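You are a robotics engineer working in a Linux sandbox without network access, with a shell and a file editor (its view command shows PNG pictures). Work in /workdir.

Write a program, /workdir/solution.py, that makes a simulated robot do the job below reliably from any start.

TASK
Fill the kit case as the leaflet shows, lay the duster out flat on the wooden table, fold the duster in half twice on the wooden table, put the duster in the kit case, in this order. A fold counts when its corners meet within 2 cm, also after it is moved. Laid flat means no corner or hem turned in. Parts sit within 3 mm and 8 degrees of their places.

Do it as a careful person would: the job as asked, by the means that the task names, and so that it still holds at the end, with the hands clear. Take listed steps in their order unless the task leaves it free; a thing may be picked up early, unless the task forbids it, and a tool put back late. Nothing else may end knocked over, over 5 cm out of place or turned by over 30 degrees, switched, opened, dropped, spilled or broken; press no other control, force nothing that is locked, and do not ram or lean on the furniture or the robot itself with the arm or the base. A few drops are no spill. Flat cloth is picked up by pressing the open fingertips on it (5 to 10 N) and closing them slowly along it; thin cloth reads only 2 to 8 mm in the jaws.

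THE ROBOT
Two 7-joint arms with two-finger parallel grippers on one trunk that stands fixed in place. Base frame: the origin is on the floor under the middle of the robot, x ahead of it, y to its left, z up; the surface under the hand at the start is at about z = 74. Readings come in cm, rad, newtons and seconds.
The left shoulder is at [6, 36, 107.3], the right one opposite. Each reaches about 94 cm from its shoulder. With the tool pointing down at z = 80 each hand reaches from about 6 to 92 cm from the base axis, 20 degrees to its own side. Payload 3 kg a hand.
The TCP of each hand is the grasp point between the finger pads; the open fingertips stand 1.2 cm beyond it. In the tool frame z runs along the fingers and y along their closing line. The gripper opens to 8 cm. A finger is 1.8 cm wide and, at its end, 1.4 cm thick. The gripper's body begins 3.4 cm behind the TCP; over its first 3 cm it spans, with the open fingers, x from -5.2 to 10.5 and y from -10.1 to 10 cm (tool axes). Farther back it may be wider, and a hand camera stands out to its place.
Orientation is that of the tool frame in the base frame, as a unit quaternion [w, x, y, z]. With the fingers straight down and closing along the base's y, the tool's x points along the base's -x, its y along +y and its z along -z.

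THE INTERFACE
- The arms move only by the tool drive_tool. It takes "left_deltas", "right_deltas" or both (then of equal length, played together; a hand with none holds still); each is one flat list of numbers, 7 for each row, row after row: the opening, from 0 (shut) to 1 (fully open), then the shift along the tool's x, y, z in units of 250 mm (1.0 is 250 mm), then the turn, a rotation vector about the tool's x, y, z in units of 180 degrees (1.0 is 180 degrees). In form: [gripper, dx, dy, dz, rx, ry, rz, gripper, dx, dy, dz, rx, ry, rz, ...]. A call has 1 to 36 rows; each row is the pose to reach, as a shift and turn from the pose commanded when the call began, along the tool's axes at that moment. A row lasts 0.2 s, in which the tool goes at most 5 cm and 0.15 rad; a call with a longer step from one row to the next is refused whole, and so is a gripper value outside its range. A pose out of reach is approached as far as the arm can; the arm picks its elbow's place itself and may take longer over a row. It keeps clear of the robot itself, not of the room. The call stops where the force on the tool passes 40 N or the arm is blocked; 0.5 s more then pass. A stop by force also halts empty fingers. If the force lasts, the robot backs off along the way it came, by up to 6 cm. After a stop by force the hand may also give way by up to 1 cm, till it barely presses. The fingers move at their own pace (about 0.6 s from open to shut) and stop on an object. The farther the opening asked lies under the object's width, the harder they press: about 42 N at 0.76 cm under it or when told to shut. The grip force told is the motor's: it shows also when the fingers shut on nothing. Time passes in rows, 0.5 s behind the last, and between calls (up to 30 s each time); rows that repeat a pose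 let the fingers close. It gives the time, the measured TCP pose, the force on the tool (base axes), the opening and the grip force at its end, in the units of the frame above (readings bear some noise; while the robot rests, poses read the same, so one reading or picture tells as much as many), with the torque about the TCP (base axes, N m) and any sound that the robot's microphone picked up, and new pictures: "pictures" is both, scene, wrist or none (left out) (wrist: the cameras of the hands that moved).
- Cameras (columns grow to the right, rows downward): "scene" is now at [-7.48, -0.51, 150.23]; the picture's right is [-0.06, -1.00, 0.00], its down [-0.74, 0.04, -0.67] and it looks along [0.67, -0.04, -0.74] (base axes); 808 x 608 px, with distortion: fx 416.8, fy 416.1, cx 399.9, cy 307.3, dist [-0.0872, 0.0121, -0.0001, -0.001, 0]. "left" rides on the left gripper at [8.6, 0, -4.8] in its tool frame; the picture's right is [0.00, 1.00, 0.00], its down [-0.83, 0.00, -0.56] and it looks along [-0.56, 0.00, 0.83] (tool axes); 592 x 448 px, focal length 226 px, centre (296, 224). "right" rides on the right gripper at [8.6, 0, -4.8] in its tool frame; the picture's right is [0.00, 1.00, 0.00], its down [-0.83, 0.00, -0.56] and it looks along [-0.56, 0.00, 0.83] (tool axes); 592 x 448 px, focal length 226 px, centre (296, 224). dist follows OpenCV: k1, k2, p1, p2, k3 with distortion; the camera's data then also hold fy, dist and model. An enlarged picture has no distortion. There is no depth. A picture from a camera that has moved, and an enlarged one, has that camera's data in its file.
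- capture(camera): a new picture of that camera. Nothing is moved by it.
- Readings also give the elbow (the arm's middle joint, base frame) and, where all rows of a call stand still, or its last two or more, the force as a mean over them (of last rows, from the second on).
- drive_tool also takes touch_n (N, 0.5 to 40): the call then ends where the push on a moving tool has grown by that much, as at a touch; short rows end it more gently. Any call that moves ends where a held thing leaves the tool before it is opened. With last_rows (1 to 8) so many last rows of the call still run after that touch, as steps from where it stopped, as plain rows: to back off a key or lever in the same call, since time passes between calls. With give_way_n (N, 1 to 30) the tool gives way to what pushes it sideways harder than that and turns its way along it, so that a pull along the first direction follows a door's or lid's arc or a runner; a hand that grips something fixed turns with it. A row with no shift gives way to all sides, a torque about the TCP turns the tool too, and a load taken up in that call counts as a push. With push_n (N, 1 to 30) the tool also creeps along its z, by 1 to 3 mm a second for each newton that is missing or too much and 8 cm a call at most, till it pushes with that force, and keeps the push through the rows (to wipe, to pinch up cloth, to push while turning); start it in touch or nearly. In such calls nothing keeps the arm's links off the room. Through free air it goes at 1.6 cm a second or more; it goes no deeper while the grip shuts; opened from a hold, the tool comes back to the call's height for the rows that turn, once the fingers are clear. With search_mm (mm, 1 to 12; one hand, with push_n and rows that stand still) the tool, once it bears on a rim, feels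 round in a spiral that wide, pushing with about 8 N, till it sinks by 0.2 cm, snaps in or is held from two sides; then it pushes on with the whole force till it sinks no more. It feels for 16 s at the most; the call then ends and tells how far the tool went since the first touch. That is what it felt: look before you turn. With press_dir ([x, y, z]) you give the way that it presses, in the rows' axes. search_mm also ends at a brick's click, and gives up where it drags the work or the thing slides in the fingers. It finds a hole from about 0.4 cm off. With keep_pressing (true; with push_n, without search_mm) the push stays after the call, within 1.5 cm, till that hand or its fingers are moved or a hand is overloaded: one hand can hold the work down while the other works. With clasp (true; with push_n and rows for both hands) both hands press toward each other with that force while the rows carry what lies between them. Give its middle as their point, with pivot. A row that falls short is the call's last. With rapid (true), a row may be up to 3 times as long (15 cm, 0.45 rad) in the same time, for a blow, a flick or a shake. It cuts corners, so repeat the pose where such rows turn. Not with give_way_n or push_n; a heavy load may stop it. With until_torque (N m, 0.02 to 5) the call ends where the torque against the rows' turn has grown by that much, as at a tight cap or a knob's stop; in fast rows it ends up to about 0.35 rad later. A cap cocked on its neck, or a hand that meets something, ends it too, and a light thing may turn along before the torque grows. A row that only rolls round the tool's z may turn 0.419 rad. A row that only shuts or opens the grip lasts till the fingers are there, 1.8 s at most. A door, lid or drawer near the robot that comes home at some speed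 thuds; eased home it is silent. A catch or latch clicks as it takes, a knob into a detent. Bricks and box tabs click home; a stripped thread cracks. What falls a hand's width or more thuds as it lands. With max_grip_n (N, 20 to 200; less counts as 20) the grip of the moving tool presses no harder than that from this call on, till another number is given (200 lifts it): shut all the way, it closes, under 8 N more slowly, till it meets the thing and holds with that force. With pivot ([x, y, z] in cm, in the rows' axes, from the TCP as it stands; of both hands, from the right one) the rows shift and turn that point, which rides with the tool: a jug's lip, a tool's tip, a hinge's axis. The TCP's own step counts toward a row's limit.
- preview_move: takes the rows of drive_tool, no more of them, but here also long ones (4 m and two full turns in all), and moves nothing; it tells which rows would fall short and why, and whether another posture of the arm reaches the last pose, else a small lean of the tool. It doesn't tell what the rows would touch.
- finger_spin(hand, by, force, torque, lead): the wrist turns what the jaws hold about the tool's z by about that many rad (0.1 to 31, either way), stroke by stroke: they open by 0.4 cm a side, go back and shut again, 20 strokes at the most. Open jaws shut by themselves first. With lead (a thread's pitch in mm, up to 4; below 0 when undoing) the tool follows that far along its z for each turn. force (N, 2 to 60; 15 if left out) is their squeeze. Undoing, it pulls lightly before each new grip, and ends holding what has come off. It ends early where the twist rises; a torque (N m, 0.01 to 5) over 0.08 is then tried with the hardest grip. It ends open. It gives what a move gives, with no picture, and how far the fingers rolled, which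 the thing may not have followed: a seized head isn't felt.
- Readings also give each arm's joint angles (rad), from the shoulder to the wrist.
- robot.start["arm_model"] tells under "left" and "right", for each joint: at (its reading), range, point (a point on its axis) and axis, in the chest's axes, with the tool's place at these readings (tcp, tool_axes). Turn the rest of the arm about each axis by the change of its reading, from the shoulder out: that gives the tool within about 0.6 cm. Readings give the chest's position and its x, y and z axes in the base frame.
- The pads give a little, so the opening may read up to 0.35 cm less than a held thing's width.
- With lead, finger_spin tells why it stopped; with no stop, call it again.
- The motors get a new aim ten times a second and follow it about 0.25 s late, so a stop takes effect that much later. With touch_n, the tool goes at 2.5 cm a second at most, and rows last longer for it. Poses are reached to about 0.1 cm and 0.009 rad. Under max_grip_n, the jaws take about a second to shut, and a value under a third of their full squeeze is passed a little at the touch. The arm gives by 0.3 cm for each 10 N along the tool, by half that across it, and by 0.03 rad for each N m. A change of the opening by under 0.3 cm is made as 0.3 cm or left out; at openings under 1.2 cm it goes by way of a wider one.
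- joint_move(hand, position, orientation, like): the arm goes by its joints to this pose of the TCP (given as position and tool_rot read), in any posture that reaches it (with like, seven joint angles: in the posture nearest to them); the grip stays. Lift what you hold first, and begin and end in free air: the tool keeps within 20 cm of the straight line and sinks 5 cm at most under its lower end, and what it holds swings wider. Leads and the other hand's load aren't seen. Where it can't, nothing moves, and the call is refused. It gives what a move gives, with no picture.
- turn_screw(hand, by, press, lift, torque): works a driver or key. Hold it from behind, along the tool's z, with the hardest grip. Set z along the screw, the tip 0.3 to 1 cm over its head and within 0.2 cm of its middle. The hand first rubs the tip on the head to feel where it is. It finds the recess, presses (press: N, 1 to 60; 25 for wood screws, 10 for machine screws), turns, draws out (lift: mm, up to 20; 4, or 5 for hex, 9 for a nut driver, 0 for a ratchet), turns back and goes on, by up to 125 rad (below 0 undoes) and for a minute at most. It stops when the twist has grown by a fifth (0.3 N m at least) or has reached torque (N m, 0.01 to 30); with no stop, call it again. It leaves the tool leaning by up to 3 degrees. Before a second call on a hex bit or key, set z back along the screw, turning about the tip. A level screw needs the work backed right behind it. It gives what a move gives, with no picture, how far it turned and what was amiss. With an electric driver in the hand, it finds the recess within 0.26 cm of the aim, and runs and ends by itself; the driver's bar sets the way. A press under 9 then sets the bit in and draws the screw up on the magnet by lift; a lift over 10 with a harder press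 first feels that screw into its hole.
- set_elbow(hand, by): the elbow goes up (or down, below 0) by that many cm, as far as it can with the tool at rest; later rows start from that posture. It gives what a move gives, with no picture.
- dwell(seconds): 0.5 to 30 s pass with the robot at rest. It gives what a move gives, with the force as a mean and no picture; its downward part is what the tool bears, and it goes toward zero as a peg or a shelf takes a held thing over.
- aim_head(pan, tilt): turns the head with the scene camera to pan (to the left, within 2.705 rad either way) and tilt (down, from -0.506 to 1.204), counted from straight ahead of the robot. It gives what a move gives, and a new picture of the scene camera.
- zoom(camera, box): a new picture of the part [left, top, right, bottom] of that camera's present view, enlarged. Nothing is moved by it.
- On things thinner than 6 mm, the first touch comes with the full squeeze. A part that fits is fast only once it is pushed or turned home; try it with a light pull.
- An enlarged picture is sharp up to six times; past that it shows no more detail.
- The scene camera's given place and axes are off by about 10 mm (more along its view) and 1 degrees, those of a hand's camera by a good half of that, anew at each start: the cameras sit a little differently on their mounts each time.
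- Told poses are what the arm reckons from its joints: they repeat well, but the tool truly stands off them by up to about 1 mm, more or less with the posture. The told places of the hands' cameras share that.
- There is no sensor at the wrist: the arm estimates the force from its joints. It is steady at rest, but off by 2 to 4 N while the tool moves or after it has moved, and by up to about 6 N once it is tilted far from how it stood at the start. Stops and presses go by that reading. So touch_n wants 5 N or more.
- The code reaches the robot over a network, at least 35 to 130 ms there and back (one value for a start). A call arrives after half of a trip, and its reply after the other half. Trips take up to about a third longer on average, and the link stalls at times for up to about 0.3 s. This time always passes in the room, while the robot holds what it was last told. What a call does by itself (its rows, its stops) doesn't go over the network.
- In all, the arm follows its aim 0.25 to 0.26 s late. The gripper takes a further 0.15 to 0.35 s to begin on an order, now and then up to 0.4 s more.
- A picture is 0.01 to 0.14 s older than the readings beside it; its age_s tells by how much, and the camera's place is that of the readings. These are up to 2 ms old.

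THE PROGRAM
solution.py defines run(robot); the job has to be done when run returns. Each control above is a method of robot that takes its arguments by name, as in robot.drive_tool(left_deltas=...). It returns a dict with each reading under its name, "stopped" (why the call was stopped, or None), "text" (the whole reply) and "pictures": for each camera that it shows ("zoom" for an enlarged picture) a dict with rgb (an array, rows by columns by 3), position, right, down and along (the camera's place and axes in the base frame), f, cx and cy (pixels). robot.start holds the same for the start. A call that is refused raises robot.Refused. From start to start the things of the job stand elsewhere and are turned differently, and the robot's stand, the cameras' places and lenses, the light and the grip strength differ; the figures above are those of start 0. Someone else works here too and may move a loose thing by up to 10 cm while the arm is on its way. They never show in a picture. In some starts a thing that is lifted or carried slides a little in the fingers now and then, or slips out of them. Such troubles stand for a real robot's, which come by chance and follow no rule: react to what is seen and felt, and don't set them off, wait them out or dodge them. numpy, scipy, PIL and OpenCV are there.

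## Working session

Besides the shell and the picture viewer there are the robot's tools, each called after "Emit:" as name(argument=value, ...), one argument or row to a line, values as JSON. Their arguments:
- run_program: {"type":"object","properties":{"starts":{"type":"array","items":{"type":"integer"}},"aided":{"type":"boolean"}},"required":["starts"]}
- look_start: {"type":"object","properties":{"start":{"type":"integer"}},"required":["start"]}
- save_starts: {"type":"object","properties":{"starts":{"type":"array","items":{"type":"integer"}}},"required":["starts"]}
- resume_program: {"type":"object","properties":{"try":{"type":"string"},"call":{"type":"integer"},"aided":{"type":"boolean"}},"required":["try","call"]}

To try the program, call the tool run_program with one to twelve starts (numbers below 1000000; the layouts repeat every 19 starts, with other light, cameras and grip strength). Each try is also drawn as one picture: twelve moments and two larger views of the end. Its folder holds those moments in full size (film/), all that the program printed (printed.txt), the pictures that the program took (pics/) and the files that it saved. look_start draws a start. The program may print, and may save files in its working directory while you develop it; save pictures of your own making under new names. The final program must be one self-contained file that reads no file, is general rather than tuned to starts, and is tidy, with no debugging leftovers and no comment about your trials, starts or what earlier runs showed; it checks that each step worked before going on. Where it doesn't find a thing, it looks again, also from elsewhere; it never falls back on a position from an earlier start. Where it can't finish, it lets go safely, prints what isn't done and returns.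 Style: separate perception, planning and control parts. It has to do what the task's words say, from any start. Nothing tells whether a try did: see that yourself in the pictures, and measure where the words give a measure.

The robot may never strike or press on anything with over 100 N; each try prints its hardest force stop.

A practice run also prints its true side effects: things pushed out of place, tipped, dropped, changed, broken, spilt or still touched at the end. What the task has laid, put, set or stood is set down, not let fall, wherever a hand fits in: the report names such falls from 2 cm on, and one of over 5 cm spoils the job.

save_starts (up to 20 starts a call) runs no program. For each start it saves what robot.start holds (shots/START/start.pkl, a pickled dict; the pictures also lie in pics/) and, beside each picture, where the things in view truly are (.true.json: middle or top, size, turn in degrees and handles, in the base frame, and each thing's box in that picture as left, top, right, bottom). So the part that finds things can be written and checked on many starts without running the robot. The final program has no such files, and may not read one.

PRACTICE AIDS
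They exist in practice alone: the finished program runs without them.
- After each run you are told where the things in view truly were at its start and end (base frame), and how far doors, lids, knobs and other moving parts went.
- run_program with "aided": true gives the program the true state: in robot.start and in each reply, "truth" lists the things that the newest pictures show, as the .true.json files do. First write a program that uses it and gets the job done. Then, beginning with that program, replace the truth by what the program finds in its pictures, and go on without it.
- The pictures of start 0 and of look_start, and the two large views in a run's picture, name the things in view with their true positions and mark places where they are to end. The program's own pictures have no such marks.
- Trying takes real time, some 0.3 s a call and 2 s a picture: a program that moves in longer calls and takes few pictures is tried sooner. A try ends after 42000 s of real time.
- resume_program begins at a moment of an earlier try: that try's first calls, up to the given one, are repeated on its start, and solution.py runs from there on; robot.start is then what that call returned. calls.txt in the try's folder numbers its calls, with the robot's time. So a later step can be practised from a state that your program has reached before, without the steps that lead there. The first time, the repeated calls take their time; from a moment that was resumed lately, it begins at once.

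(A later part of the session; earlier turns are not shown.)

```bash
cd /workdir && wc -l src/*.py && ls dev
```

```text
   110 src/a_geometry.py
   120 src/b_pictures.py
   171 src/c_case.py
    83 src/d_table.py
   145 src/e_sheet.py
   193 src/f_parts.py
   204 src/g_room.py
   426 src/h_plan_duster.py
   149 src/i_plan_kit.py
   160 src/k_arms.py
   127 src/m_place.py
   193 src/n_kit.py
   323 src/p_duster.py
  2404 total
base.py
brief.py
build.sh
c1.py
c10.py
c11.py
c12.py
c13.py
c14.py
c15.py
c16.py
c17.py
c18.py
c19.py
c2.py
c20.py
c21.py
c22.py
c23.py
c24.py
c3.py
c4.py
c5.py
c6.py
c7.py
c8.py
c9.py
cam.py
counter
crop.py
d1.py
d2.py
d3.py
d4.py
d4lab.py
d5.py
e1.py
e2.py
e3.py
e4.py
e5.py
e6.py
f1.py
f2.py
f3.py
find_held.py
g1.py
k1.py
k2.py
k3.py
kit.py
kitdata.py
lab.py
last.sh
layouts.pkl
mont.py
mounts.pkl
p1.py
pairs.py
pick.py
pinchstat.py
r.py
r1.py
r2.py
r3.py
r4.py
r5.py
r6.py
r7.py
resume.py
s1.py
scenes.py
seq.py
setups.py
shots.py
signed.py
spy.py
strip.py
t_bias.py
t_cal.py
t_corner.py
t_f1.py
t_f2.py
t_fold1.py
t_fold2.py
t_folds.py
t_hem2.py
t_hemfit.py
t_k1.py
t_k10.py
t_k11.py
t_k12.py
t_k2.py
t_k3.py
t_k4.py
t_k5.py
t_k6.py
t_k7.py
t_k8.py
t_k9.py
t_kit.py
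t_layout.py
t_lays.py
t_lie.py
t_none.py
t_off.py
t_p0.py
t_p1.py
t_p2.py
t_pairs.py
t_ph.py
t_plan.py
t_plans.py
t_plat.py
t_prof.py
t_q6.py
t_replay.py
t_samp.py
t_scoop.py
t_sheet.py
t_sill.py
t_smooth.py
t_spread.py
t_sq.py
t_tab2.py
t_tab3.py
t_table.py
t_table0.py
t_tipfit.py
t_tips.py
t_trans.py
t_tray.py
t_tuck.py
t_wall.py
t_why.py
tops.py
work.py
x_cloth.py
```

```bash
cd /workdir && cat src/p_duster.py
```

```text
class DusterWork:
    """Lays the duster flat, folds it twice and puts it in the case."""
    HOLDING = 0.08                   # the least opening that shows cloth between the pads
    JAMMED = 1.0                     # the opening from which on a loop of cloth stands crosswise between them
    FOUR_LAYERS = (0.37, 0.75)       # the openings between which they hold all of the folded duster

    def __init__(self, place):
        self.place, self.arms, self.eyes, self.table = place, place.arms, place.eyes, place.table
        self.planner = DusterPlanner(place.table, place.case)
        self.arms.obstacles = self.planner.obstacles
        self.seen_at = self.table.left - 26
        self.trailing = 0.0          # 1 if the far hem trailed when the duster was last laid, -1 if the near
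        self.overhangs = False       # whether so much of it hangs over the table's edge that it may slide off

    # ---- looking

    def sheet_in(self, picture, z):
        table = self.table
        plan = Plan(picture, (table.front - 5, table.right), (table.back, table.left), z, 0.125)
        on_case = np.all(np.abs(self.place.case.local(plan.places)) < CASE_HALF + 1, axis=-1)
        return Sheet(plan, np.where(on_case, 0.3, 0.2))

    def take_view(self):
        """Takes a hand right above where the duster was seen, and the other aside; returns the first."""
        table = self.table
        hand = "left" if self.seen_at > self.planner.case_side else "right"
        view = pulled_into_reach(hand, Pose((table.front + 15, max(self.seen_at, table.right + 22), 116), 0, 20))
        aside = Pose((table.front + 4, np.clip(view.position[1] - 42, table.right + 20, -25), 110))
        step = {"left": view, "right": aside} if hand == "left" else {"left": self.place.park("left"), "right": view}
        if not self.place.go(step, opening=FULL_OPENING):
            return None
        for tangled in filter(self.arms.is_tangled, HANDS):
            self.arms.untangle(tangled, step[tangled])
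        return hand

    def look(self, z=TABLE_Z + 0.2):
        """The duster's outline at height z, seen from right above it."""
        elsewhere = [self.place.case.middle[1], self.planner.lane - 10, self.planner.lane + 30]
        for _ in range(8):
            hand = self.take_view()
            picture = hand and self.eyes.look(hand)
            sheet = picture and self.sheet_in(picture, z)
            if not (sheet and sheet.found):
                self.seen_at = elsewhere.pop() if elsewhere else self.seen_at
            elif abs(sheet.middle[1] - self.seen_at) > 12:
                self.seen_at = sheet.middle[1]
            else:
                outline = np.c_[sheet.outline, np.full(len(sheet.outline), z)]
                closer = self.sheet_in(self.eyes.enlarge(hand, picture, outline, 2.0), z)
                self.overhangs = np.sum(sheet.outline[:, 0] < self.table.front + 0.3) * OUTLINE_STEP > 12
                return closer if closer.found else sheet
        raise Unfinished("the duster can't be found")

    # ---- taking and letting go

    def holds(self, hand):
        return self.arms.opening[hand] == 0 and self.arms.width(hand) > self.HOLDING

    def press(self, rows, openings, push, **options):
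        """Drives through short steps with the fingertips pressed down; True unless that is stopped."""
        down = np.mean([-UP @ pose.axes for pose in rows[0].values()], axis=0)
        return self.arms.send(rows, openings, push_n=push, press_dir=down.tolist(), **options)

    def press_shut(self, pinches, more):
        """Presses the open fingertips on the cloth and closes them along it."""
        now = self.arms.poses(pinches)
        shares = (1, 1, 1, 1, 0.85, 0.7, 0.55, 0.4, 0.2, 0, 0)
        rows = [{hand: pose.shifted(pose.axes[:, 1] * 0.03 * (k % 2)) for hand, pose in now.items()}
                for k in range(len(shares))]
        openings = [{hand: pinch.opening * share for hand, pinch in pinches.items()} for share in shares]
        if not self.press(rows, openings, max(pinch.push for pinch in pinches.values()) + more, max_grip_n=30):
            self.arms.jaws(pinches, 0.0)

    def sweep_shut(self, hands):
        """Lowers the open fingertips till they touch, and closes them without pressing."""
        for hand in hands:
            self.arms.shift([hand], UP * -1.1, pace=0.12, touch_n=5)
        self.arms.jaws(hands, 0.0, 4, max_grip_n=200)

    def pinch(self, pinches, more=0.0, in_turn=False):
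        """Pinches the cloth, with both hands at once or one after the other; False if they can't get there."""
        start = {hand: pose.shifted(UP * 0.55) for hand, pose in poses_of(pinches).items()}
        if in_turn:
            start["right"] = start["right"].shifted(UP)
        if not self.place.approach(start, {hand: pinch.opening for hand, pinch in pinches.items()}):
            self.planner.refused += poses_of(pinches).items()
            return False
        pressed = {hand: pinch for hand, pinch in pinches.items() if pinch.push}
        if in_turn:
            self.press_shut({"left": pressed.pop("left")}, more)
            self.arms.shift(["right"], -UP)
        if pressed:
            self.press_shut(pressed, more)
        swept = [hand for hand, pinch in pinches.items() if not pinch.push]
        if swept:
            self.sweep_shut(swept)
        self.arms.shift(pinches, UP * 0.6, max_grip_n=200)
        return True

    def take(self, pinches, in_turn=False):
        """Pinches up the cloth, once more with a hand that comes up empty; True if all hands hold it."""
        if len(pinches) == 1:
            self.place.make_room_for(*pinches)
        if self.pinch(pinches, 0.0, in_turn):
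            empty = {hand: pinch for hand, pinch in pinches.items()
                     if not self.holds(hand) or (in_turn and self.arms.width(hand) > self.JAMMED)}
            if not empty or (self.pinch(empty, 3.0) and all(self.holds(hand) for hand in pinches)):
                self.planner.refused = []
                return True
        if self.overhangs:
            self.set_down()
        else:
            self.release(pinches)
        return False

    def release(self, hands, opening=7.0):
        self.arms.jaws(hands, opening)
        self.arms.rise(hands, 82, pace=2.5)

    def carry(self, steps, pace):
        """Takes the duster through steps; if that fails, sets it down."""
        if self.arms.move(*steps, pace=pace) and all(self.holds(hand) for hand in steps[-1]):
            return True
        self.set_down()
        return False

    def set_down(self):
        """Lowers the duster on a free spot well inside the table's edge, and lets go."""
        arms, holding = self.arms, [hand for hand in HANDS if self.holds(hand)]
        spot = np.array([self.table.front + 18, self.planner.lane + 5])
        if len(holding) == 2:
            pair = Pair(arms.poses())
            arms.move(*pair.swing(spot, 92, 92), pair.step(spot, PINCH_Z + 1.5), pace=2.5)
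        elif holding:
            self.place.make_room_for(*holding)
            arms.rise(holding, 100)
            arms.move(*({hand: leaned_into_reach(hand, Pose(at(spot, z), WRIST_MIDDLE[hand])) for hand in holding}
                        for z in (105, PINCH_Z + 3)), pace=2.5)
        self.release(holding or HANDS)
        self.seen_at = spot[1]

    # ---- laying flat

    def drag_out(self, sheet, tips):
        """Hangs the duster from the first tip in reach and draws it along the table.

        Returns where that tip ends, if the duster was drawn out in full.
        """
        for hand, tip in itertools.product(HANDS, tips):
            pinches = cheapest(self.planner.pinches(hand, sheet, tip))
            if pinches:
                break
        else:
            raise Unfinished("the duster lies out of reach")
        steps = self.planner.drag(hand)
        up = leaned_into_reach(hand, pinches[0].pose.raised_to(92 if hand == "left" else 112))
        if not (self.take({hand: pinches[0]}) and self.carry([{hand: up}], 3.5) and self.carry(steps[:1], 3.5)
                and self.carry(steps[1:], 2.5)):
            return None
        head = self.arms.pose(hand).position[:2]
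        self.release([hand], 4.0)
        self.seen_at, self.trailing = head[1] - 18, 0.0
        return head if hand == "left" else None

    def spread(self, plan):
        arms = self.arms
        if self.take(plan.pinches) and self.carry(plan.lift(), 3.5):
            arms.move(plan.stretched(), pace=0.3, touch_n=6)
            if self.carry(plan.lay(Pair(arms.poses()).span - 0.9), 2.0):
                self.release(HANDS)
                self.seen_at, self.trailing = plan.lane, -plan.way

    def hem_plans(self, sheet, most):
        """Plans to lay the duster by a hem, the best first; the hem next to the robot is the last choice."""
        rated = [(cost + 1.5 * (abs(wrap(bearing(b.place - a.place) - 90)) > 112), (a, b))
                 for cost, a, b in hems(sheet, self.trailing) if cost < most]
        return filter(None, (self.planner.spread(sheet, a, b, True) for a, b in cheapest(rated)[:4]))

    def stroke(self, presses, shifts):
        """Presses fingertips on the cloth, and slides them with it."""
        if len(presses) == 1:
            self.place.make_room_for(*presses)
        openings = {hand: press.opening for hand, press in presses.items()}
        if self.place.approach({hand: pose.shifted(UP * 0.9) for hand, pose in poses_of(presses).items()}, openings, 81):
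            now, longest = self.arms.poses(presses), max(map(np.linalg.norm, shifts.values()))
            shares = np.r_[np.zeros(5), np.linspace(0, 1, min(3 + int(longest / 0.7), 30)), 1]
            self.press([{hand: pose.shifted(shifts[hand] * share) for hand, pose in now.items()} for share in shares],
                       [openings] * len(shares), presses["left"].push)
            self.arms.rise(presses, 81, pace=2.0)

    def smooth(self, sheet):
        """Draws the corners of a nearly flat duster out, two at a time."""
        for presses, shifts in self.planner.smoothing(sheet):
            self.stroke(presses, shifts)
        self.trailing = 0.0

    def peel(self, sheet, tips):
        """Draws the duster out by its top layer alone, so that the others fall open."""
        self.planner.peeling = True
        head = self.drag_out(sheet, tips)
        self.planner.peeling = False
        return head

    def lay_flat(self, head=None):
        """Draws the duster out, lays it by its hems and smooths it; returns the plan for its first fold."""
        best, idle, near, smoothed = 0.0, 0, 0, [0.0]
        for turn in range(40):
            sheet = self.look()
            near += sheet.area > 1030
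            if sheet.area > 1060 and sheet.shortfall() < min(0.65 + 0.03 * near, 1.0):
                plan = self.planner.first_fold(sheet.quadrilateral(), self.trailing)
                if plan:
                    return plan
            if (sheet.area > max(970, min(smoothed[-1] + 15, 1060)) and sheet.bluntness() < 2.2
                    and len(smoothed) < 3):
                self.smooth(sheet)
                smoothed.append(sheet.area)
                continue
            best, idle = (sheet.area, 0) if sheet.area > min(best + 50, 900) else (best, idle + 1)
            tips, plans = likely_corners(sheet), self.hem_plans(sheet, 1.2 if head is None else -1.2)
            if head is not None and tips:
                tip = sheet.tip_near(head)
                tips.sort(key=lambda other: -dist(other.place, tip.place))
                plans = itertools.chain(plans, [self.planner.spread(sheet, tip, kite_flank(sheet, tip), False)])
            elif idle > 1 or (near > 3 and turn % 3 == 0):
                plans = itertools.islice(plans, 1, max(4 - idle, 1))
            plan = next(plans, None) if sheet.area > 300 or head is not None else None
            head, smoothed = None, [0.0]
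            if plan:
                self.spread(plan)
            else:
                draw = self.peel if idle > 1 and sheet.area < 600 else self.drag_out
                head = draw(sheet, tips[:4] + [sheet.tip_at(sheet.outline[:, 0].argmin())])
                best, idle = 0.0, 0
        raise Unfinished("the duster won't lie flat")

    def unfold(self, sheet):
        """Undoes folds that went wrong, by the top layer of the near corners; returns as `drag_out` does."""
        if sheet.area > 450:
            self.planner.peeling, self.trailing = True, -1.0
            a, b = (sheet.tip_near(corner) for corner in sheet.quadrilateral()[2:])
            plan = self.planner.spread(sheet, a, b, True) if dist(a.place, b.place) > 25 else None
            self.planner.peeling = False
            if plan:
                return self.spread(plan)
        return self.peel(sheet, [sheet.tip_near(sheet.quadrilateral()[2])] + likely_corners(sheet))

    # ---- folding

    def fold(self, plan, in_turn=False):
        """Lays the duster down doubled and pushes its crease over; returns its outline then."""
        if not (plan and self.take(plan.pinches, in_turn) and self.carry(plan.lift(), 2.2)
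                and self.carry(plan.lay(), 1.6)):
            return None
        shares, now = np.linspace(0, 1, 7)[1:], self.arms.poses()
        self.arms.send([{hand: pose.shifted(share * np.array([4.5, 0, 0.1])) for hand, pose in now.items()}
                        for share in shares], [dict.fromkeys(HANDS, share * plan.parting) for share in shares])
        self.arms.shift(HANDS, np.array([1.0, 0, 5]), pace=1.5)
        self.seen_at, self.trailing = plan.centre[1], 0.0
        return self.look()

    # ---- putting it away

    def slide_to_edge(self, square):
        """Draws the folded duster along the table till its corners overhang; returns its outline then, or None."""
        for _ in range(4):
            if not square.is_quarter():
                break
            if abs(self.planner.overhang(square) - Scoop.OVERHANG) < 0.6:
                return square
            slide = self.planner.slide(square)
            if slide:
                self.stroke({"left": slide[0]}, {"left": slide[1]})
            square = self.look()
        return None

    def scoop(self, plan):
        """Closes the jaws on the overhanging corners; False if the hand can't get there."""
        arms, (above, *way) = self.arms, plan.way_in()
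        if not (self.place.go(above, opening=FULL_OPENING) and arms.can_reach(way)):
            return False
        if arms.move(way[0], pace=0.5, touch_n=10) and arms.move(*way[1:], pace=0.7):
            arms.play(plan.closing())
            return True
        arms.move(way[0], above, pace=1.5)
        return False

    def stow(self, square):
        """Takes the folded duster by its corners and lays it in the tray; returns its outline then.

        It goes back on the table if the jaws don't hold all four corners.
        """
        square = self.slide_to_edge(square)
        self.place.make_room_for("right")
        plan = square and next(filter(self.scoop, self.planner.scoops(square)), None)
        if plan and self.holds("right") and self.carry(plan.lift(), 2.0):
            over, *lay = self.planner.stow(plan)
            if not self.FOUR_LAYERS[0] < self.arms.width("right") < self.FOUR_LAYERS[1]:
                self.set_down()
            elif self.carry([over], 2.0) and self.carry(lay, 1.4):
                self.arms.play(self.planner.leave(plan))
                self.seen_at = self.place.case.middle[1]
                return self.look(TRAY_Z + 0.4)
        elif plan:
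            self.release(["right"])
        return self.look()

    def run(self):
        """Goes through the steps, and begins anew from the flat duster where one of them goes wrong."""
        head = None
        for _ in range(8):
            sheet = self.fold(self.lay_flat(head))
            line = sheet and sheet.middle_line()
            if line:
                sheet = self.fold(self.planner.second_fold(*line), in_turn=True) or self.look()
                if sheet.is_quarter():
                    sheet = self.stow(sheet)
                    if self.planner.is_stowed(sheet):
                        return
            head = self.unfold(sheet) if sheet and sheet.area < 650 else None
        raise Unfinished("the duster won't stay folded")
```

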